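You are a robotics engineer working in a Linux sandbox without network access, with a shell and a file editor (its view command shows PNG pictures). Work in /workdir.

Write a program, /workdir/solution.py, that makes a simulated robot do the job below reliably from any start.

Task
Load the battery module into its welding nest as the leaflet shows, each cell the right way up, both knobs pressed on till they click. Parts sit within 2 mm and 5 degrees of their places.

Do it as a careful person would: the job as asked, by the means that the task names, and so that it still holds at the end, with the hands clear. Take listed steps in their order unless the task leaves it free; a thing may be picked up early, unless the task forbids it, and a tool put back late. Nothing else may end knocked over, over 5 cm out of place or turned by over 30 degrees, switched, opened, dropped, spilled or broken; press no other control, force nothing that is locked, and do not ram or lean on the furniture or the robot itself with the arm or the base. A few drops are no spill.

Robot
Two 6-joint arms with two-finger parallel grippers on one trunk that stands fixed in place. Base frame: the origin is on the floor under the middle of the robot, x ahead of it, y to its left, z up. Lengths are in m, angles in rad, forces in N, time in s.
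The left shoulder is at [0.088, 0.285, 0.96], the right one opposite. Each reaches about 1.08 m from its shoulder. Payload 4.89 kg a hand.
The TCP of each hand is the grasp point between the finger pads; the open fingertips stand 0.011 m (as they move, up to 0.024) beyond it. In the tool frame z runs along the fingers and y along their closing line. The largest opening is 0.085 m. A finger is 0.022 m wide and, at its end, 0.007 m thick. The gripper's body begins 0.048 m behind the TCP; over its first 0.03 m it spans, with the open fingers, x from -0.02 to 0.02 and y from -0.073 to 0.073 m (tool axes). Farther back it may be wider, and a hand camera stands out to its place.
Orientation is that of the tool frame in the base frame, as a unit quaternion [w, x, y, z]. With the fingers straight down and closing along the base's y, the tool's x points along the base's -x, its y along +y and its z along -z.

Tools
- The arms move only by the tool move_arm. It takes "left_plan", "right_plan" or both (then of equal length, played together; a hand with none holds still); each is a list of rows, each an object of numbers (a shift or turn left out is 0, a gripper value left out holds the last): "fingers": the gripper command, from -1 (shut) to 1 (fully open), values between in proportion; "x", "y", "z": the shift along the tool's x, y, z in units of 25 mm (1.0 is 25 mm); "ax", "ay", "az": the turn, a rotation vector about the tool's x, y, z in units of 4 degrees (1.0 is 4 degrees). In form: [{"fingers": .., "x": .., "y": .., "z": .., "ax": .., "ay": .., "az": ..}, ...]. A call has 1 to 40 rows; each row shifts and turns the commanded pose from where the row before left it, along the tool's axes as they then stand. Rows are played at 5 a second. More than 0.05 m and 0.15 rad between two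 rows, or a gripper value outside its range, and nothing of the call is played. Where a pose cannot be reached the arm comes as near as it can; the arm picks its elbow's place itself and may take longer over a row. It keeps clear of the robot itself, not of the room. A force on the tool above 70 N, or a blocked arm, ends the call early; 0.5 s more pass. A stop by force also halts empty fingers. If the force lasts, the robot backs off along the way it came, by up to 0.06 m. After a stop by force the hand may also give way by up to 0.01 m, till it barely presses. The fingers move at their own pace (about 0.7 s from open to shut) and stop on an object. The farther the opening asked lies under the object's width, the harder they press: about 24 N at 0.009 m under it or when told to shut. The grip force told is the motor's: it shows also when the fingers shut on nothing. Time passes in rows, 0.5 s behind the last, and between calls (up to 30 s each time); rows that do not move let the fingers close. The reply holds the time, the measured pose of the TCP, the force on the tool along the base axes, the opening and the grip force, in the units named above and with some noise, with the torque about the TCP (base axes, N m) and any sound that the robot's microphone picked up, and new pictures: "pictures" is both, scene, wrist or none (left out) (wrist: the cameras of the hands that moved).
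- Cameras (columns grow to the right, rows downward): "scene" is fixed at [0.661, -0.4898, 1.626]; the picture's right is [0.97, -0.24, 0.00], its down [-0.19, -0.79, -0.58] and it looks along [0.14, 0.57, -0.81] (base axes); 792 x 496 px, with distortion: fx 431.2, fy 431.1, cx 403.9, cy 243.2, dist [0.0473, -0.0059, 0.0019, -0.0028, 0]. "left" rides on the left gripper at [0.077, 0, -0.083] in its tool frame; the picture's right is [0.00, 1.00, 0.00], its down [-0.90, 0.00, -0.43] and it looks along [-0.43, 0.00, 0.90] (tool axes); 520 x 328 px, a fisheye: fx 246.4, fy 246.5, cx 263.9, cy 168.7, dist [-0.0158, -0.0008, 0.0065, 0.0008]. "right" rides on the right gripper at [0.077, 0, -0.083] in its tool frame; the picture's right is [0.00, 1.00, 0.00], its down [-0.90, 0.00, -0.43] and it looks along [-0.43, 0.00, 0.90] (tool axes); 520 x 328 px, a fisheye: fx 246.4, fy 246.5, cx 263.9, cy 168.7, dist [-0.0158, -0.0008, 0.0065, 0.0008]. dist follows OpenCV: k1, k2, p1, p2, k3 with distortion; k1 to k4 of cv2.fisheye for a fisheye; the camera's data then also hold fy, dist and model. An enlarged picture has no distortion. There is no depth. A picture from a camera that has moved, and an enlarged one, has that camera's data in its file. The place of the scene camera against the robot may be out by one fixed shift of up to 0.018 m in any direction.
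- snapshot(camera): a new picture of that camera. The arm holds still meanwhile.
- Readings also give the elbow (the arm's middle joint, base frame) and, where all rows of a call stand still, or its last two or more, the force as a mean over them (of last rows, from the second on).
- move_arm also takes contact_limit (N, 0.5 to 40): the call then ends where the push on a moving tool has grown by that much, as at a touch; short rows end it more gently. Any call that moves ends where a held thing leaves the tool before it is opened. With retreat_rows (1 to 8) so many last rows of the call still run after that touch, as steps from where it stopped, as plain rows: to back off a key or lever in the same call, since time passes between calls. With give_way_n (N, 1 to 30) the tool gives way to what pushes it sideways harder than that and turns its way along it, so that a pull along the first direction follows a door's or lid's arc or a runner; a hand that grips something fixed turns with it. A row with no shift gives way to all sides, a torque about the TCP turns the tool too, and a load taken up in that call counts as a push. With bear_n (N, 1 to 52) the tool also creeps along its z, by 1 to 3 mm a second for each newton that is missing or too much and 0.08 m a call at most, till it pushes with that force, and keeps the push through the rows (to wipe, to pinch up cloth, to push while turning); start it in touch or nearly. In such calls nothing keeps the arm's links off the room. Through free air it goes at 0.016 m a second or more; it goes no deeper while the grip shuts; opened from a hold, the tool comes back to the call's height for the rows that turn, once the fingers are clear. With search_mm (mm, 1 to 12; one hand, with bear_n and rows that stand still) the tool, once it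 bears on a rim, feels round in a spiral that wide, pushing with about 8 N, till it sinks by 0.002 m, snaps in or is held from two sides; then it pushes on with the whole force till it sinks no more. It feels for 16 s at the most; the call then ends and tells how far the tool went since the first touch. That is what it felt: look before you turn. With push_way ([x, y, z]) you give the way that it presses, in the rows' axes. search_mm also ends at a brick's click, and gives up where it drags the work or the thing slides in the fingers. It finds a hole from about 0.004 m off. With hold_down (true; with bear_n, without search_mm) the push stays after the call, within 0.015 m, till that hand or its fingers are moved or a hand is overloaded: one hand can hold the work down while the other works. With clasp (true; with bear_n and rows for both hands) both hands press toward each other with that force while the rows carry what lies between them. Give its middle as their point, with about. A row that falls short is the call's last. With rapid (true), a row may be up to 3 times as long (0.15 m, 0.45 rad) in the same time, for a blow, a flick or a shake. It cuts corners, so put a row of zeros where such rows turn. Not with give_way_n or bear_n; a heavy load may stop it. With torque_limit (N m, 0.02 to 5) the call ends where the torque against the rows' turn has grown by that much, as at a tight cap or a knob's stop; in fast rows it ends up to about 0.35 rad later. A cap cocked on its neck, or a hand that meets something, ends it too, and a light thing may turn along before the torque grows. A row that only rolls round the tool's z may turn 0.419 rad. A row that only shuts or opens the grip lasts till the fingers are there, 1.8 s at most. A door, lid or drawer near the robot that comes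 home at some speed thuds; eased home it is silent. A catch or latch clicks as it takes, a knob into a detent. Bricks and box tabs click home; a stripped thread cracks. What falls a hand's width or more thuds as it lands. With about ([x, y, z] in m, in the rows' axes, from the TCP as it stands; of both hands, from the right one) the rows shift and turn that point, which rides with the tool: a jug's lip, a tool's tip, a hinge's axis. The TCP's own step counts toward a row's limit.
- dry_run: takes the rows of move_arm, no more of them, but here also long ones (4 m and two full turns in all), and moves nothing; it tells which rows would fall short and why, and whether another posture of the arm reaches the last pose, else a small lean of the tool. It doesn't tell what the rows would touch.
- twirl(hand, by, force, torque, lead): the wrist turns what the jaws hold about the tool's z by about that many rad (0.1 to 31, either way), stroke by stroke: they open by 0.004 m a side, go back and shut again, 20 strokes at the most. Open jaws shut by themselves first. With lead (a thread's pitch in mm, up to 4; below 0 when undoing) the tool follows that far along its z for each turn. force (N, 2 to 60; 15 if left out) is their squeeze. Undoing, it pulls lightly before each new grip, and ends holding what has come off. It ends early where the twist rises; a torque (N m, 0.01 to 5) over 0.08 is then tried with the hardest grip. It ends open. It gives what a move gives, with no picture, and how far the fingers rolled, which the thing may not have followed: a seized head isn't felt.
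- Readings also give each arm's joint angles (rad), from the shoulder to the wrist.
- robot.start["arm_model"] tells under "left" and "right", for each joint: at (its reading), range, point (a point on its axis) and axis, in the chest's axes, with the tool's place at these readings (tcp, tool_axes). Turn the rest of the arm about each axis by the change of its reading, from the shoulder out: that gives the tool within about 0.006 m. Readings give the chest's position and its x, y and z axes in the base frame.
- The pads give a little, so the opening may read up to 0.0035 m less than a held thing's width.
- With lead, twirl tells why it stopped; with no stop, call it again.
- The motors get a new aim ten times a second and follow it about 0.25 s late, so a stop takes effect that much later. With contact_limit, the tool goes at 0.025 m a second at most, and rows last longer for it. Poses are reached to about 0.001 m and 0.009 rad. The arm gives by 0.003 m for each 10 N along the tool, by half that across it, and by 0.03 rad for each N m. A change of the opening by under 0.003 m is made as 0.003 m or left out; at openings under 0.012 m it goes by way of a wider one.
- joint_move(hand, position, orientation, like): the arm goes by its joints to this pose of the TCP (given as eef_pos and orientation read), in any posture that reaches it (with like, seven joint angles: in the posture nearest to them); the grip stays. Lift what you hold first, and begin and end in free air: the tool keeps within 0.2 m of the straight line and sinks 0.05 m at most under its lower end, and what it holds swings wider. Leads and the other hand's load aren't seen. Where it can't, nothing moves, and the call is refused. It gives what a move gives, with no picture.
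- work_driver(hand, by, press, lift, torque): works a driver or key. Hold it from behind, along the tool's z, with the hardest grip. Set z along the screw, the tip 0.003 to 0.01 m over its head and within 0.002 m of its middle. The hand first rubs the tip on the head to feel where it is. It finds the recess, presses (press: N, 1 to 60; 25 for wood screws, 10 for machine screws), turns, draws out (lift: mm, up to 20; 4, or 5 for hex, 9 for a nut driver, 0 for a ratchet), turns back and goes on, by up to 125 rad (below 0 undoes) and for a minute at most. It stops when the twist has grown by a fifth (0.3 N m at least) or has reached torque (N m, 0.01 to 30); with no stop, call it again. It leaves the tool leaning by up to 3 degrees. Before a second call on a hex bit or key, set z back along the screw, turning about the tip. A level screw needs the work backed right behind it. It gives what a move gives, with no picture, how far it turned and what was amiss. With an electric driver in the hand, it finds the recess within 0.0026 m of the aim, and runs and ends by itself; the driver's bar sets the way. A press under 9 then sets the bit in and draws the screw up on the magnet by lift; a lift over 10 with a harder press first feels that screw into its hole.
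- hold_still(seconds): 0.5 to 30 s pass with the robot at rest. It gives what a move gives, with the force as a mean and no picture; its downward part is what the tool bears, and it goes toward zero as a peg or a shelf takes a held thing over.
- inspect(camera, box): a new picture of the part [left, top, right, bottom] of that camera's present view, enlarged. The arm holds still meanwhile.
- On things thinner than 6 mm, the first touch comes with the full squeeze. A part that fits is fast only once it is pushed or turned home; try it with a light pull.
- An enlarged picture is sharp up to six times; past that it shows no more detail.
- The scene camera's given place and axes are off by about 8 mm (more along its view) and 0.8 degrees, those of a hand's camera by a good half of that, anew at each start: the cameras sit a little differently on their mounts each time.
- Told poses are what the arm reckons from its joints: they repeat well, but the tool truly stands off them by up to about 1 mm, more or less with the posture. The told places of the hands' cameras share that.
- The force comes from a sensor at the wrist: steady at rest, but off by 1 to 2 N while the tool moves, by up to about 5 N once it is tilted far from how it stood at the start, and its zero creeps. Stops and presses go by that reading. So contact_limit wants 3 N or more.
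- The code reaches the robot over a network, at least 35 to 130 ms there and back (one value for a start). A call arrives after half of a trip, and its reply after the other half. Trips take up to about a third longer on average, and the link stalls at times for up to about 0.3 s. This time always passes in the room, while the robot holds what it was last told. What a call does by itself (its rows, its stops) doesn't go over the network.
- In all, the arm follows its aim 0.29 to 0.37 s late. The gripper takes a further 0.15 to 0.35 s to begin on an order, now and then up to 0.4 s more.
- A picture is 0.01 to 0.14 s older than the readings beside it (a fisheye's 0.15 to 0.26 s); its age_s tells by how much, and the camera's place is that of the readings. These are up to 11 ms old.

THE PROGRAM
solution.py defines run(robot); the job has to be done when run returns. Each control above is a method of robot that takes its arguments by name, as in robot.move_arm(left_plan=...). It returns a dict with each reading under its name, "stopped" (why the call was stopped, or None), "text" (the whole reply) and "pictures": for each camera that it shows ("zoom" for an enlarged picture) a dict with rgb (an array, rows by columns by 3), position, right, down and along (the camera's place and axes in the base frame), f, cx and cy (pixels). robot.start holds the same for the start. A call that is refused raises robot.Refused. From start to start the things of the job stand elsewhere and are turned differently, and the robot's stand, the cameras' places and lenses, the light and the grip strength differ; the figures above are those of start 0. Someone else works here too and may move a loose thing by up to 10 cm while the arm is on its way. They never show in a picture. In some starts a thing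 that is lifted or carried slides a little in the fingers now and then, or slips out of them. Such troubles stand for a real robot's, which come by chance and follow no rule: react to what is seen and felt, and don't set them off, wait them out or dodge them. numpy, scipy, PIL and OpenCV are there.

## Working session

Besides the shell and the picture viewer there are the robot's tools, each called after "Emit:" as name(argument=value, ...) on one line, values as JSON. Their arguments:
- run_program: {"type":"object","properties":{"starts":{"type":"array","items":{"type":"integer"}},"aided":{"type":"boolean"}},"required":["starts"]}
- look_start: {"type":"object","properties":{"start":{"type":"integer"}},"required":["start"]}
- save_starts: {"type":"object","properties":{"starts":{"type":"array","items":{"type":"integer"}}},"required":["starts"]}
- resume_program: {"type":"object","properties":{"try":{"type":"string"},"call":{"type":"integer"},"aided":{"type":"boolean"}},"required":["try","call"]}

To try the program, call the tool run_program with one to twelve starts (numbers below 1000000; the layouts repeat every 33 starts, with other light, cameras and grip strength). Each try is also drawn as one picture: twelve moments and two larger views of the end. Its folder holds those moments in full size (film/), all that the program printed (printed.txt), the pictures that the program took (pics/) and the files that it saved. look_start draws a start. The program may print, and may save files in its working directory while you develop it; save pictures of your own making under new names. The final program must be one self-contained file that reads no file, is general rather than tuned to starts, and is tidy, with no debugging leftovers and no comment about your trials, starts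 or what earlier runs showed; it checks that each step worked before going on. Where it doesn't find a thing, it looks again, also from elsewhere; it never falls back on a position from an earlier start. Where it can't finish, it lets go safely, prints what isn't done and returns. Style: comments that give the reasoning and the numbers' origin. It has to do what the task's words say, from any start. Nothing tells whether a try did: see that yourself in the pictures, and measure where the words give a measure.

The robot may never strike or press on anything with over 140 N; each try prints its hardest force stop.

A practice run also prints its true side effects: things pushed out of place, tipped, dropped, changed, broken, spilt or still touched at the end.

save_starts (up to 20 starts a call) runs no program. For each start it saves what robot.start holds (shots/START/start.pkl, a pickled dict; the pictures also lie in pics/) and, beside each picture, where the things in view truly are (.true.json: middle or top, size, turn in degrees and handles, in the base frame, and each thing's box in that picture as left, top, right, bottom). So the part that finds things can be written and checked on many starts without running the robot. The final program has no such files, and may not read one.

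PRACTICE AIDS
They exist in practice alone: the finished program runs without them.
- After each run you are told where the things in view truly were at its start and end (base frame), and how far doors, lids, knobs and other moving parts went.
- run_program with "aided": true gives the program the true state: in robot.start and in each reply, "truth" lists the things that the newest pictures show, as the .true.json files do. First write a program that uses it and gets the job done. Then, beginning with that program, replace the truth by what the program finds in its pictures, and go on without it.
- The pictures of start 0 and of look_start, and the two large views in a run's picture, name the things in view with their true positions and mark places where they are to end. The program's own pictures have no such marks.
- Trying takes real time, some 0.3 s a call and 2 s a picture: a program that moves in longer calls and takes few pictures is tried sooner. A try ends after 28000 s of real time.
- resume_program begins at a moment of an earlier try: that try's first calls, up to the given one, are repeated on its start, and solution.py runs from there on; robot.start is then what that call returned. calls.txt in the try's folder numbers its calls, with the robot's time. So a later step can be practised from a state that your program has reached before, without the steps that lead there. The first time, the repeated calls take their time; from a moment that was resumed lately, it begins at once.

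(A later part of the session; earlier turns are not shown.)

Emit:
run_program(starts=[33,37,38,39,40,41,42,44,45,46,47,49])

```text
start 33: the program ran to its end; ended at 72 s after 41 calls; force stops 0; side effects: none; picture: runs/019_start33/film.png
truly, at the start (base frame, m): insulating plate middle [0.71, -0.228, 0.752], turned -91.0 degrees; lower cell frame middle [1.026, -0.219, 0.774], turned -22.0 degrees; upper cell frame middle [0.854, -0.193, 0.758], turned -91.0 degrees; battery cell middle [0.828, 0.439, 0.775], turned -90.0 degrees; battery cell middle [0.872, 0.484, 0.775], turned 102.0 degrees; battery cell middle [0.828, 0.387, 0.775], turned -90.0 degrees; battery cell middle [0.882, 0.387, 0.775], turned -90.0 degrees; battery cell middle [0.828, 0.335, 0.775], turned -90.0 degrees; battery cell middle [0.882, 0.335, 0.775], turned -90.0 degrees; battery cell middle [0.828, 0.283, 0.775], turned -90.0 degrees; battery cell middle [0.882, 0.283, 0.775], turned -90.0 degrees; battery cell middle [0.799, 0.201, 0.775], turned 89.0 degrees; battery cell middle [0.882, 0.231, 0.775], turned -90.0 degrees; bridge bus bar middle [0.927, 0.07, 0.746], turned -117.0 degrees; bridge bus bar middle [0.941, 0.156, 0.746], turned -48.0 degrees; terminal bus bar middle [0.63, 0.145, 0.746], turned -124.0 degrees
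truly, at the end (base frame, m): insulating plate middle [0.71, -0.228, 0.752], turned -91.0 degrees; lower cell frame middle [1.026, -0.219, 0.774], turned -22.0 degrees; upper cell frame middle [0.854, -0.193, 0.758], turned -91.0 degrees; battery cell middle [0.828, 0.439, 0.775], turned -90.0 degrees; battery cell middle [0.872, 0.484, 0.775], turned 102.0 degrees; battery cell middle [0.828, 0.387, 0.775], turned -90.0 degrees; battery cell middle [0.882, 0.387, 0.775], turned -90.0 degrees; battery cell middle [0.828, 0.335, 0.775], turned -90.0 degrees; battery cell middle [0.882, 0.335, 0.775], turned -90.0 degrees; battery cell middle [0.828, 0.283, 0.775], turned -90.0 degrees; battery cell middle [0.882, 0.283, 0.775], turned -90.0 degrees; battery cell middle [0.799, 0.201, 0.775], turned 89.0 degrees; battery cell middle [0.882, 0.231, 0.775], turned -90.0 degrees; bridge bus bar middle [0.927, 0.07, 0.746], turned -117.0 degrees; bridge bus bar middle [0.941, 0.156, 0.746], turned -48.0 degrees; terminal bus bar middle [0.63, 0.145, 0.746], turned -124.0 degrees

start 37: the program ran to its end; ended at 71 s after 41 calls; force stops 0; side effects: none; picture: runs/019_start37/film.png
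truly, at the start (base frame, m): insulating plate middle [0.746, -0.36, 0.752], turned -92.0 degrees; lower cell frame middle [1.069, -0.354, 0.769], turned 61.0 degrees; upper cell frame middle [0.901, -0.342, 0.758], turned -94.0 degrees; battery cell middle [0.828, 0.289, 0.775], turned -90.0 degrees; battery cell middle [0.923, 0.246, 0.775], turned -151.0 degrees; battery cell middle [0.828, 0.237, 0.775], turned -90.0 degrees; battery cell middle [0.882, 0.237, 0.775], turned -90.0 degrees; battery cell middle [0.828, 0.185, 0.775], turned -90.0 degrees; battery cell middle [0.882, 0.185, 0.775], turned -90.0 degrees; battery cell middle [0.828, 0.133, 0.775], turned -90.0 degrees; battery cell middle [0.882, 0.133, 0.775], turned -90.0 degrees; battery cell middle [0.85, 0.031, 0.775], turned -161.0 degrees; battery cell middle [0.882, 0.081, 0.775], turned -90.0 degrees; bridge bus bar middle [0.921, -0.098, 0.746], turned 27.0 degrees; bridge bus bar middle [0.725, 0.112, 0.746], turned -132.0 degrees; terminal bus bar middle [0.728, -0.037, 0.746], turned 22.0 degrees
truly, at the end (base frame, m): insulating plate middle [0.746, -0.36, 0.752], turned -92.0 degrees; lower cell frame middle [1.069, -0.354, 0.769], turned 61.0 degrees; upper cell frame middle [0.901, -0.342, 0.758], turned -94.0 degrees; battery cell middle [0.828, 0.289, 0.775], turned -90.0 degrees; battery cell middle [0.923, 0.246, 0.775], turned -151.0 degrees; battery cell middle [0.828, 0.237, 0.775], turned -90.0 degrees; battery cell middle [0.882, 0.237, 0.775], turned -90.0 degrees; battery cell middle [0.828, 0.185, 0.775], turned -90.0 degrees; battery cell middle [0.882, 0.185, 0.775], turned -90.0 degrees; battery cell middle [0.828, 0.133, 0.775], turned -90.0 degrees; battery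 cell middle [0.882, 0.133, 0.775], turned -90.0 degrees; battery cell middle [0.85, 0.031, 0.775], turned -161.0 degrees; battery cell middle [0.882, 0.081, 0.775], turned -90.0 degrees; bridge bus bar middle [0.921, -0.098, 0.746], turned 27.0 degrees; bridge bus bar middle [0.725, 0.112, 0.746], turned -132.0 degrees; terminal bus bar middle [0.728, -0.037, 0.746], turned 22.0 degrees

start 38: the program ran to its end; ended at 75 s after 41 calls; force stops 0; side effects: none; picture: runs/019_start38/film.png
truly, at the start (base frame, m): insulating plate middle [0.696, -0.29, 0.752], turned -93.0 degrees; lower cell frame middle [0.973, -0.398, 0.775], turned 155.0 degrees; upper cell frame middle [0.914, -0.168, 0.748], turned 52.0 degrees; battery cell middle [0.708, 0.376, 0.775], turned 76.0 degrees; battery cell middle [0.955, 0.326, 0.775], turned -62.0 degrees; battery cell middle [0.828, 0.287, 0.775], turned -90.0 degrees; battery cell middle [0.961, 0.18, 0.775], turned -170.0 degrees; battery cell middle [0.828, 0.235, 0.775], turned -90.0 degrees; battery cell middle [0.882, 0.235, 0.775], turned -90.0 degrees; battery cell middle [0.743, 0.195, 0.775], turned 164.0 degrees; battery cell middle [0.882, 0.183, 0.775], turned -90.0 degrees; battery cell middle [0.8, 0.092, 0.775], turned 166.0 degrees; battery cell middle [0.876, 0.093, 0.775], turned -152.0 degrees; bridge bus bar middle [0.725, 0.281, 0.746], turned 43.0 degrees; bridge bus bar middle [0.662, 0.026, 0.746], turned -134.0 degrees; terminal bus bar middle [0.612, -0.11, 0.746], turned 92.0 degrees
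truly, at the end (base frame, m): insulating plate middle [0.696, -0.29, 0.752], turned -93.0 degrees; lower cell frame middle [0.973, -0.398, 0.775], turned 155.0 degrees; upper cell frame middle [0.914, -0.168, 0.748], turned 52.0 degrees; battery cell middle [0.708, 0.376, 0.775], turned 76.0 degrees; battery cell middle [0.955, 0.326, 0.775], turned -62.0 degrees; battery cell middle [0.828, 0.287, 0.775], turned -90.0 degrees; battery cell middle [0.961, 0.18, 0.775], turned -170.0 degrees; battery cell middle [0.828, 0.235, 0.775], turned -90.0 degrees; battery cell middle [0.882, 0.235, 0.775], turned -90.0 degrees; battery cell middle [0.743, 0.195, 0.775], turned 164.0 degrees; battery cell middle [0.882, 0.183, 0.775], turned -90.0 degrees; battery cell middle [0.8, 0.092, 0.775], turned 166.0 degrees; battery cell middle [0.876, 0.093, 0.775], turned -152.0 degrees; bridge bus bar middle [0.725, 0.281, 0.746], turned 43.0 degrees; bridge bus bar middle [0.662, 0.026, 0.746], turned -134.0 degrees; terminal bus bar middle [0.612, -0.11, 0.746], turned 92.0 degrees

start 39: the program ran to its end; ended at 76 s after 41 calls; force stops 0; side effects: none; picture: runs/019_start39/film.png
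truly, at the start (base frame, m): insulating plate middle [0.731, -0.428, 0.752], turned -92.0 degrees; lower cell frame middle [0.933, -0.325, 0.776], turned -98.0 degrees; upper cell frame middle [0.826, -0.41, 0.758], turned -90.0 degrees; battery cell middle [0.828, 0.239, 0.775], turned -90.0 degrees; battery cell middle [1.024, 0.262, 0.775], turned 57.0 degrees; battery cell middle [0.828, 0.187, 0.775], turned -90.0 degrees; battery cell middle [0.882, 0.187, 0.775], turned -90.0 degrees; battery cell middle [0.828, 0.135, 0.775], turned -90.0 degrees; battery cell middle [0.882, 0.135, 0.775], turned -90.0 degrees; battery cell middle [0.828, 0.083, 0.775], turned -90.0 degrees; battery cell middle [0.882, 0.083, 0.775], turned -90.0 degrees; battery cell middle [0.781, -0.016, 0.775], turned -112.0 degrees; battery cell middle [0.882, 0.031, 0.775], turned -90.0 degrees; bridge bus bar middle [0.735, -0.149, 0.746], turned 37.0 degrees; bridge bus bar middle [0.634, -0.088, 0.746], turned -67.0 degrees; terminal bus bar middle [1.017, 0.027, 0.746], turned 70.0 degrees
truly, at the end (base frame, m): insulating plate middle [0.731, -0.428, 0.752], turned -92.0 degrees; lower cell frame middle [0.933, -0.325, 0.776], turned -98.0 degrees; upper cell frame middle [0.826, -0.41, 0.758], turned -90.0 degrees; battery cell middle [0.828, 0.239, 0.775], turned -90.0 degrees; battery cell middle [1.024, 0.262, 0.775], turned 57.0 degrees; battery cell middle [0.828, 0.187, 0.775], turned -90.0 degrees; battery cell middle [0.882, 0.187, 0.775], turned -90.0 degrees; battery cell middle [0.828, 0.135, 0.775], turned -90.0 degrees; battery cell middle [0.882, 0.135, 0.775], turned -90.0 degrees; battery cell middle [0.828, 0.083, 0.775], turned -90.0 degrees; battery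 cell middle [0.882, 0.083, 0.775], turned -90.0 degrees; battery cell middle [0.781, -0.016, 0.775], turned -112.0 degrees; battery cell middle [0.882, 0.031, 0.775], turned -90.0 degrees; bridge bus bar middle [0.735, -0.149, 0.746], turned 37.0 degrees; bridge bus bar middle [0.634, -0.088, 0.746], turned -67.0 degrees; terminal bus bar middle [1.017, 0.027, 0.746], turned 70.0 degrees

start 40: the program ran to its end; ended at 70 s after 41 calls; force stops 0; side effects: none; picture: runs/019_start40/film.png
truly, at the start (base frame, m): insulating plate middle [0.72, -0.29, 0.752], turned -89.0 degrees; lower cell frame middle [0.955, -0.376, 0.778], turned 81.0 degrees; upper cell frame middle [0.831, -0.31, 0.758], turned -93.0 degrees; battery cell middle [0.828, 0.339, 0.775], turned -90.0 degrees; battery cell middle [0.882, 0.339, 0.775], turned -90.0 degrees; battery cell middle [0.828, 0.287, 0.775], turned -90.0 degrees; battery cell middle [0.882, 0.287, 0.775], turned -90.0 degrees; battery cell middle [0.828, 0.235, 0.775], turned -90.0 degrees; battery cell middle [0.882, 0.235, 0.775], turned -90.0 degrees; battery cell middle [0.828, 0.183, 0.775], turned -90.0 degrees; battery cell middle [0.926, 0.186, 0.775], turned 155.0 degrees; battery cell middle [0.828, 0.131, 0.775], turned -90.0 degrees; battery cell middle [0.882, 0.131, 0.775], turned -90.0 degrees; bridge bus bar middle [0.629, -0.172, 0.746], turned 128.0 degrees; bridge bus bar middle [0.674, 0.014, 0.746], turned -62.0 degrees; terminal bus bar middle [0.72, 0.182, 0.746], turned -102.0 degrees
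truly, at the end (base frame, m): insulating plate middle [0.72, -0.29, 0.752], turned -89.0 degrees; lower cell frame middle [0.955, -0.376, 0.778], turned 81.0 degrees; upper cell frame middle [0.831, -0.31, 0.758], turned -93.0 degrees; battery cell middle [0.828, 0.339, 0.775], turned -90.0 degrees; battery cell middle [0.882, 0.339, 0.775], turned -90.0 degrees; battery cell middle [0.828, 0.287, 0.775], turned -90.0 degrees; battery cell middle [0.882, 0.287, 0.775], turned -90.0 degrees; battery cell middle [0.828, 0.235, 0.775], turned -90.0 degrees; battery cell middle [0.882, 0.235, 0.775], turned -90.0 degrees; battery cell middle [0.828, 0.183, 0.775], turned -90.0 degrees; battery cell middle [0.926, 0.186, 0.775], turned 155.0 degrees; battery cell middle [0.828, 0.131, 0.775], turned -90.0 degrees; battery cell middle [0.882, 0.131, 0.775], turned -90.0 degrees; bridge bus bar middle [0.629, -0.172, 0.746], turned 128.0 degrees; bridge bus bar middle [0.674, 0.014, 0.746], turned -62.0 degrees; terminal bus bar middle [0.72, 0.182, 0.746], turned -102.0 degrees

start 41: the program ran to its end; ended at 88 s after 41 calls; force stops 0; side effects: none; picture: runs/019_start41/film.png
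truly, at the start (base frame, m): insulating plate middle [0.688, -0.312, 0.752], turned -89.0 degrees; lower cell frame middle [1.075, -0.335, 0.769], turned 104.0 degrees; upper cell frame middle [0.87, -0.345, 0.758], turned -89.0 degrees; battery cell middle [0.828, 0.339, 0.775], turned -90.0 degrees; battery cell middle [0.882, 0.339, 0.775], turned -90.0 degrees; battery cell middle [0.828, 0.287, 0.775], turned -90.0 degrees; battery cell middle [0.966, 0.265, 0.775], turned -162.0 degrees; battery cell middle [0.828, 0.235, 0.775], turned -90.0 degrees; battery cell middle [0.882, 0.235, 0.775], turned -90.0 degrees; battery cell middle [0.828, 0.183, 0.775], turned -90.0 degrees; battery cell middle [0.882, 0.183, 0.775], turned -90.0 degrees; battery cell middle [0.828, 0.131, 0.775], turned -90.0 degrees; battery cell middle [0.882, 0.131, 0.775], turned -90.0 degrees; bridge bus bar middle [0.698, 0.135, 0.746], turned 88.0 degrees; bridge bus bar middle [0.718, -0.042, 0.746], turned -120.0 degrees; terminal bus bar middle [0.916, -0.183, 0.746], turned -132.0 degrees
truly, at the end (base frame, m): insulating plate middle [0.688, -0.312, 0.752], turned -89.0 degrees; lower cell frame middle [1.075, -0.335, 0.769], turned 104.0 degrees; upper cell frame middle [0.87, -0.345, 0.758], turned -89.0 degrees; battery cell middle [0.828, 0.339, 0.775], turned -90.0 degrees; battery cell middle [0.882, 0.339, 0.775], turned -90.0 degrees; battery cell middle [0.828, 0.287, 0.775], turned -90.0 degrees; battery cell middle [0.966, 0.265, 0.775], turned -162.0 degrees; battery cell middle [0.828, 0.235, 0.775], turned -90.0 degrees; battery cell middle [0.882, 0.235, 0.775], turned -90.0 degrees; battery cell middle [0.828, 0.183, 0.775], turned -90.0 degrees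; battery cell middle [0.882, 0.183, 0.775], turned -90.0 degrees; battery cell middle [0.828, 0.131, 0.775], turned -90.0 degrees; battery cell middle [0.882, 0.131, 0.775], turned -90.0 degrees; bridge bus bar middle [0.698, 0.135, 0.746], turned 88.0 degrees; bridge bus bar middle [0.718, -0.042, 0.746], turned -120.0 degrees; terminal bus bar middle [0.916, -0.183, 0.746], turned -132.0 degrees

start 42: the program ran to its end; ended at 92 s after 41 calls; force stops 0; side effects: none; picture: runs/019_start42/film.png
truly, at the start (base frame, m): insulating plate middle [0.774, -0.308, 0.752], turned -90.0 degrees; lower cell frame middle [0.692, -0.333, 0.769], turned -91.0 degrees; upper cell frame middle [0.876, -0.31, 0.758], turned -90.0 degrees; battery cell middle [0.878, 0.339, 0.775], turned -90.0 degrees; battery cell middle [0.943, 0.374, 0.775], turned 103.0 degrees; battery cell middle [0.878, 0.287, 0.775], turned -90.0 degrees; battery cell middle [0.932, 0.287, 0.775], turned -90.0 degrees; battery cell middle [0.878, 0.235, 0.775], turned -90.0 degrees; battery cell middle [0.932, 0.235, 0.775], turned -90.0 degrees; battery cell middle [0.878, 0.183, 0.775], turned -90.0 degrees; battery cell middle [0.932, 0.183, 0.775], turned -90.0 degrees; battery cell middle [0.807, -0.02, 0.775], turned 24.0 degrees; battery cell middle [0.932, 0.131, 0.775], turned -90.0 degrees; bridge bus bar middle [0.769, 0.092, 0.746], turned -139.0 degrees; bridge bus bar middle [0.792, 0.192, 0.746], turned -80.0 degrees; terminal bus bar middle [0.782, -0.175, 0.746], turned -117.0 degrees
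truly, at the end (base frame, m): insulating plate middle [0.774, -0.308, 0.752], turned -90.0 degrees; lower cell frame middle [0.692, -0.333, 0.769], turned -91.0 degrees; upper cell frame middle [0.876, -0.31, 0.758], turned -90.0 degrees; battery cell middle [0.878, 0.339, 0.775], turned -90.0 degrees; battery cell middle [0.943, 0.374, 0.775], turned 103.0 degrees; battery cell middle [0.878, 0.287, 0.775], turned -90.0 degrees; battery cell middle [0.932, 0.287, 0.775], turned -90.0 degrees; battery cell middle [0.878, 0.235, 0.775], turned -90.0 degrees; battery cell middle [0.932, 0.235, 0.775], turned -90.0 degrees; battery cell middle [0.878, 0.183, 0.775], turned -90.0 degrees; battery cell middle [0.932, 0.183, 0.775], turned -90.0 degrees; battery cell middle [0.807, -0.02, 0.775], turned 24.0 degrees; battery cell middle [0.932, 0.131, 0.775], turned -90.0 degrees; bridge bus bar middle [0.769, 0.092, 0.746], turned -139.0 degrees; bridge bus bar middle [0.792, 0.192, 0.746], turned -80.0 degrees; terminal bus bar middle [0.782, -0.175, 0.746], turned -117.0 degrees

start 44: the program ran to its end; ended at 72 s after 41 calls; force stops 0; side effects: none; picture: runs/019_start44/film.png
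truly, at the start (base frame, m): insulating plate middle [0.748, -0.36, 0.752], turned -91.0 degrees; lower cell frame middle [0.915, -0.45, 0.776], turned -100.0 degrees; upper cell frame middle [0.826, -0.36, 0.758], turned -90.0 degrees; battery cell middle [0.828, 0.289, 0.775], turned -90.0 degrees; battery cell middle [0.882, 0.289, 0.775], turned -90.0 degrees; battery cell middle [0.828, 0.237, 0.775], turned -90.0 degrees; battery cell middle [0.916, 0.233, 0.775], turned -59.0 degrees; battery cell middle [0.828, 0.185, 0.775], turned -90.0 degrees; battery cell middle [0.972, 0.179, 0.775], turned -37.0 degrees; battery cell middle [0.828, 0.133, 0.775], turned -90.0 degrees; battery cell middle [0.882, 0.133, 0.775], turned -90.0 degrees; battery cell middle [0.828, 0.081, 0.775], turned -90.0 degrees; battery cell middle [0.882, 0.081, 0.775], turned -90.0 degrees; bridge bus bar middle [0.945, 0.056, 0.746], turned -111.0 degrees; bridge bus bar middle [0.912, -0.169, 0.746], turned 172.0 degrees; terminal bus bar middle [0.706, -0.127, 0.746], turned -21.0 degrees
truly, at the end (base frame, m): insulating plate middle [0.748, -0.36, 0.752], turned -91.0 degrees; lower cell frame middle [0.915, -0.45, 0.776], turned -100.0 degrees; upper cell frame middle [0.826, -0.36, 0.758], turned -90.0 degrees; battery cell middle [0.828, 0.289, 0.775], turned -90.0 degrees; battery cell middle [0.882, 0.289, 0.775], turned -90.0 degrees; battery cell middle [0.828, 0.237, 0.775], turned -90.0 degrees; battery cell middle [0.916, 0.233, 0.775], turned -59.0 degrees; battery cell middle [0.828, 0.185, 0.775], turned -90.0 degrees; battery cell middle [0.972, 0.179, 0.775], turned -37.0 degrees; battery cell middle [0.828, 0.133, 0.775], turned -90.0 degrees; battery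 cell middle [0.882, 0.133, 0.775], turned -90.0 degrees; battery cell middle [0.828, 0.081, 0.775], turned -90.0 degrees; battery cell middle [0.882, 0.081, 0.775], turned -90.0 degrees; bridge bus bar middle [0.945, 0.056, 0.746], turned -111.0 degrees; bridge bus bar middle [0.912, -0.169, 0.746], turned 172.0 degrees; terminal bus bar middle [0.706, -0.127, 0.746], turned -21.0 degrees

start 45: the program ran to its end; ended at 75 s after 41 calls; force stops 0; side effects: none; picture: runs/019_start45/film.png
truly, at the start (base frame, m): insulating plate middle [0.781, -0.293, 0.752], turned -90.0 degrees; lower cell frame middle [1.007, -0.325, 0.779], turned -85.0 degrees; upper cell frame middle [0.876, -0.31, 0.758], turned -90.0 degrees; battery cell middle [0.84, 0.339, 0.775], turned 123.0 degrees; battery cell middle [0.906, 0.381, 0.775], turned 154.0 degrees; battery cell middle [0.878, 0.287, 0.775], turned -90.0 degrees; battery cell middle [0.932, 0.287, 0.775], turned -90.0 degrees; battery cell middle [0.878, 0.235, 0.775], turned -90.0 degrees; battery cell middle [0.932, 0.235, 0.775], turned -90.0 degrees; battery cell middle [0.878, 0.183, 0.775], turned -90.0 degrees; battery cell middle [0.932, 0.183, 0.775], turned -90.0 degrees; battery cell middle [0.857, 0.092, 0.775], turned -89.0 degrees; battery cell middle [0.932, 0.131, 0.775], turned -90.0 degrees; bridge bus bar middle [0.732, -0.001, 0.746], turned 49.0 degrees; bridge bus bar middle [0.774, 0.221, 0.746], turned 131.0 degrees; terminal bus bar middle [0.743, -0.104, 0.746], turned -100.0 degrees
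truly, at the end (base frame, m): insulating plate middle [0.781, -0.293, 0.752], turned -90.0 degrees; lower cell frame middle [1.007, -0.325, 0.779], turned -85.0 degrees; upper cell frame middle [0.876, -0.31, 0.758], turned -90.0 degrees; battery cell middle [0.84, 0.339, 0.775], turned 123.0 degrees; battery cell middle [0.906, 0.381, 0.775], turned 154.0 degrees; battery cell middle [0.878, 0.287, 0.775], turned -90.0 degrees; battery cell middle [0.932, 0.287, 0.775], turned -90.0 degrees; battery cell middle [0.878, 0.235, 0.775], turned -90.0 degrees; battery cell middle [0.932, 0.235, 0.775], turned -90.0 degrees; battery cell middle [0.878, 0.183, 0.775], turned -90.0 degrees; battery cell middle [0.932, 0.183, 0.775], turned -90.0 degrees; battery cell middle [0.857, 0.092, 0.775], turned -89.0 degrees; battery cell middle [0.932, 0.131, 0.775], turned -90.0 degrees; bridge bus bar middle [0.732, -0.001, 0.746], turned 49.0 degrees; bridge bus bar middle [0.774, 0.221, 0.746], turned 131.0 degrees; terminal bus bar middle [0.743, -0.104, 0.746], turned -100.0 degrees

start 46: the program ran to its end; ended at 78 s after 41 calls; force stops 0; side effects: none; picture: runs/019_start46/film.png
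truly, at the start (base frame, m): insulating plate middle [0.731, -0.277, 0.752], turned -93.0 degrees; lower cell frame middle [1.003, -0.309, 0.774], turned -51.0 degrees; upper cell frame middle [0.817, -0.242, 0.758], turned -94.0 degrees; battery cell middle [0.797, 0.419, 0.775], turned -53.0 degrees; battery cell middle [1.005, 0.299, 0.775], turned 21.0 degrees; battery cell middle [0.828, 0.337, 0.775], turned -90.0 degrees; battery cell middle [0.882, 0.337, 0.775], turned -90.0 degrees; battery cell middle [0.828, 0.285, 0.775], turned -90.0 degrees; battery cell middle [0.882, 0.285, 0.775], turned -90.0 degrees; battery cell middle [0.828, 0.233, 0.775], turned -90.0 degrees; battery cell middle [0.954, 0.107, 0.775], turned 6.0 degrees; battery cell middle [0.74, 0.162, 0.775], turned 172.0 degrees; battery cell middle [0.882, 0.181, 0.775], turned -90.0 degrees; bridge bus bar middle [0.735, 0.084, 0.746], turned 170.0 degrees; bridge bus bar middle [0.628, -0.209, 0.746], turned -69.0 degrees; terminal bus bar middle [0.667, -0.057, 0.746], turned -124.0 degrees
truly, at the end (base frame, m): insulating plate middle [0.731, -0.277, 0.752], turned -93.0 degrees; lower cell frame middle [1.003, -0.309, 0.774], turned -51.0 degrees; upper cell frame middle [0.817, -0.242, 0.758], turned -94.0 degrees; battery cell middle [0.797, 0.419, 0.775], turned -53.0 degrees; battery cell middle [1.005, 0.299, 0.775], turned 21.0 degrees; battery cell middle [0.828, 0.337, 0.775], turned -90.0 degrees; battery cell middle [0.882, 0.337, 0.775], turned -90.0 degrees; battery cell middle [0.828, 0.285, 0.775], turned -90.0 degrees; battery cell middle [0.882, 0.285, 0.775], turned -90.0 degrees; battery cell middle [0.828, 0.233, 0.775], turned -90.0 degrees; battery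 cell middle [0.954, 0.107, 0.775], turned 6.0 degrees; battery cell middle [0.74, 0.162, 0.775], turned 172.0 degrees; battery cell middle [0.882, 0.181, 0.775], turned -90.0 degrees; bridge bus bar middle [0.735, 0.084, 0.746], turned 170.0 degrees; bridge bus bar middle [0.628, -0.209, 0.746], turned -69.0 degrees; terminal bus bar middle [0.667, -0.057, 0.746], turned -124.0 degrees

start 47: the program ran to its end; ended at 78 s after 41 calls; force stops 0; side effects: none; picture: runs/019_start47/film.png
truly, at the start (base frame, m): insulating plate middle [0.733, -0.377, 0.752], turned -91.0 degrees; lower cell frame middle [0.949, -0.358, 0.779], turned 78.0 degrees; upper cell frame middle [0.834, -0.447, 0.755], turned -84.0 degrees; battery cell middle [0.828, 0.289, 0.775], turned -90.0 degrees; battery cell middle [0.888, 0.325, 0.775], turned 112.0 degrees; battery cell middle [0.828, 0.237, 0.775], turned -90.0 degrees; battery cell middle [0.882, 0.237, 0.775], turned -90.0 degrees; battery cell middle [0.828, 0.185, 0.775], turned -90.0 degrees; battery cell middle [0.882, 0.185, 0.775], turned -90.0 degrees; battery cell middle [0.828, 0.133, 0.775], turned -90.0 degrees; battery cell middle [0.953, 0.084, 0.775], turned 46.0 degrees; battery cell middle [0.828, 0.081, 0.775], turned -90.0 degrees; battery cell middle [0.882, 0.081, 0.775], turned -90.0 degrees; bridge bus bar middle [0.748, -0.096, 0.746], turned -116.0 degrees; bridge bus bar middle [0.64, 0.019, 0.746], turned -63.0 degrees; terminal bus bar middle [0.905, -0.115, 0.746], turned 13.0 degrees
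truly, at the end (base frame, m): insulating plate middle [0.733, -0.377, 0.752], turned -91.0 degrees; lower cell frame middle [0.949, -0.358, 0.779], turned 78.0 degrees; upper cell frame middle [0.834, -0.447, 0.755], turned -84.0 degrees; battery cell middle [0.828, 0.289, 0.775], turned -90.0 degrees; battery cell middle [0.888, 0.325, 0.775], turned 112.0 degrees; battery cell middle [0.828, 0.237, 0.775], turned -90.0 degrees; battery cell middle [0.882, 0.237, 0.775], turned -90.0 degrees; battery cell middle [0.828, 0.185, 0.775], turned -90.0 degrees; battery cell middle [0.882, 0.185, 0.775], turned -90.0 degrees; battery cell middle [0.828, 0.133, 0.775], turned -90.0 degrees; battery cell middle [0.953, 0.084, 0.775], turned 46.0 degrees; battery cell middle [0.828, 0.081, 0.775], turned -90.0 degrees; battery cell middle [0.882, 0.081, 0.775], turned -90.0 degrees; bridge bus bar middle [0.748, -0.096, 0.746], turned -116.0 degrees; bridge bus bar middle [0.64, 0.019, 0.746], turned -63.0 degrees; terminal bus bar middle [0.905, -0.115, 0.746], turned 13.0 degrees

start 49: the program ran to its end; ended at 77 s after 41 calls; force stops 0; side effects: none; picture: runs/019_start49/film.png
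truly, at the start (base frame, m): insulating plate middle [0.74, -0.329, 0.752], turned -93.0 degrees; lower cell frame middle [1.027, -0.383, 0.769], turned -114.0 degrees; upper cell frame middle [0.839, -0.294, 0.758], turned -92.0 degrees; battery cell middle [0.828, 0.339, 0.775], turned -90.0 degrees; battery cell middle [0.93, 0.222, 0.775], turned 115.0 degrees; battery cell middle [0.828, 0.287, 0.775], turned -90.0 degrees; battery cell middle [0.977, 0.219, 0.775], turned -10.0 degrees; battery cell middle [0.828, 0.235, 0.775], turned -90.0 degrees; battery cell middle [0.882, 0.235, 0.775], turned -90.0 degrees; battery cell middle [0.828, 0.183, 0.775], turned -90.0 degrees; battery cell middle [0.882, 0.183, 0.775], turned -90.0 degrees; battery cell middle [0.752, 0.07, 0.775], turned 96.0 degrees; battery cell middle [0.882, 0.131, 0.775], turned -90.0 degrees; bridge bus bar middle [0.753, 0.01, 0.746], turned 150.0 degrees; bridge bus bar middle [0.662, -0.082, 0.746], turned -159.0 degrees; terminal bus bar middle [0.934, -0.188, 0.746], turned -135.0 degrees
truly, at the end (base frame, m): insulating plate middle [0.74, -0.329, 0.752], turned -93.0 degrees; lower cell frame middle [1.027, -0.383, 0.769], turned -114.0 degrees; upper cell frame middle [0.839, -0.294, 0.758], turned -92.0 degrees; battery cell middle [0.828, 0.339, 0.775], turned -90.0 degrees; battery cell middle [0.93, 0.222, 0.775], turned 115.0 degrees; battery cell middle [0.828, 0.287, 0.775], turned -90.0 degrees; battery cell middle [0.977, 0.219, 0.775], turned -10.0 degrees; battery cell middle [0.828, 0.235, 0.775], turned -90.0 degrees; battery cell middle [0.882, 0.235, 0.775], turned -90.0 degrees; battery cell middle [0.828, 0.183, 0.775], turned -90.0 degrees; battery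 cell middle [0.882, 0.183, 0.775], turned -90.0 degrees; battery cell middle [0.752, 0.07, 0.775], turned 96.0 degrees; battery cell middle [0.882, 0.131, 0.775], turned -90.0 degrees; bridge bus bar middle [0.753, 0.01, 0.746], turned 150.0 degrees; bridge bus bar middle [0.662, -0.082, 0.746], turned -159.0 degrees; terminal bus bar middle [0.934, -0.188, 0.746], turned -135.0 degrees
```

```bash
cd /workdir; wc -l dev/*.py; ls runs | tail -30
```

```text
   155 dev/a_geom.py
   166 dev/b_shape.py
    55 dev/base0.py
    15 dev/build.py
   249 dev/c_parts.py
   210 dev/d_vision.py
   304 dev/e_finding.py
     2 dev/ed.py
    25 dev/ex1.py
    18 dev/ex2.py
    35 dev/ex3.py
    22 dev/ex4.py
    11 dev/ex5.py
    51 dev/ex_base.py
   118 dev/f_arm.py
    39 dev/fake.py
   273 dev/g_plan.py
   234 dev/h_hands.py
   373 dev/i_job.py
    37 dev/lab.py
    12 dev/mont.py
    80 dev/off.py
    21 dev/sumlog.py
    13 dev/t1.py
    14 dev/t10.py
    11 dev/t11.py
    16 dev/t12.py
    26 dev/t13.py
    20 dev/t14.py
    18 dev/t15.py
    14 dev/t16.py
    20 dev/t2.py
    64 dev/t3.py
    33 dev/t4.py
    15 dev/t5.py
    36 dev/t6.py
    22 dev/t7.py
    20 dev/t8.py
    21 dev/t9.py
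    11 dev/u1.py
     4 dev/u2.py
     5 dev/u3.py
     4 dev/u4.py
    12 dev/u5.py
    12 dev/u6.py
    10 dev/v.py
    23 dev/x1.py
   116 dev/z_dev.py
  3065 total
007_start1
008_start1
009_start10
009_start15
009_start2
009_start20
009_start29
009_start6
010_start20
011_start20
012_start20
013_start29
014_start29
015_start29
016_start29
017_start29
018_start20
018_start3
019_start33
019_start37
019_start38
019_start39
019_start40
019_start41
019_start42
019_start44
019_start45
019_start46
019_start47
019_start49
```

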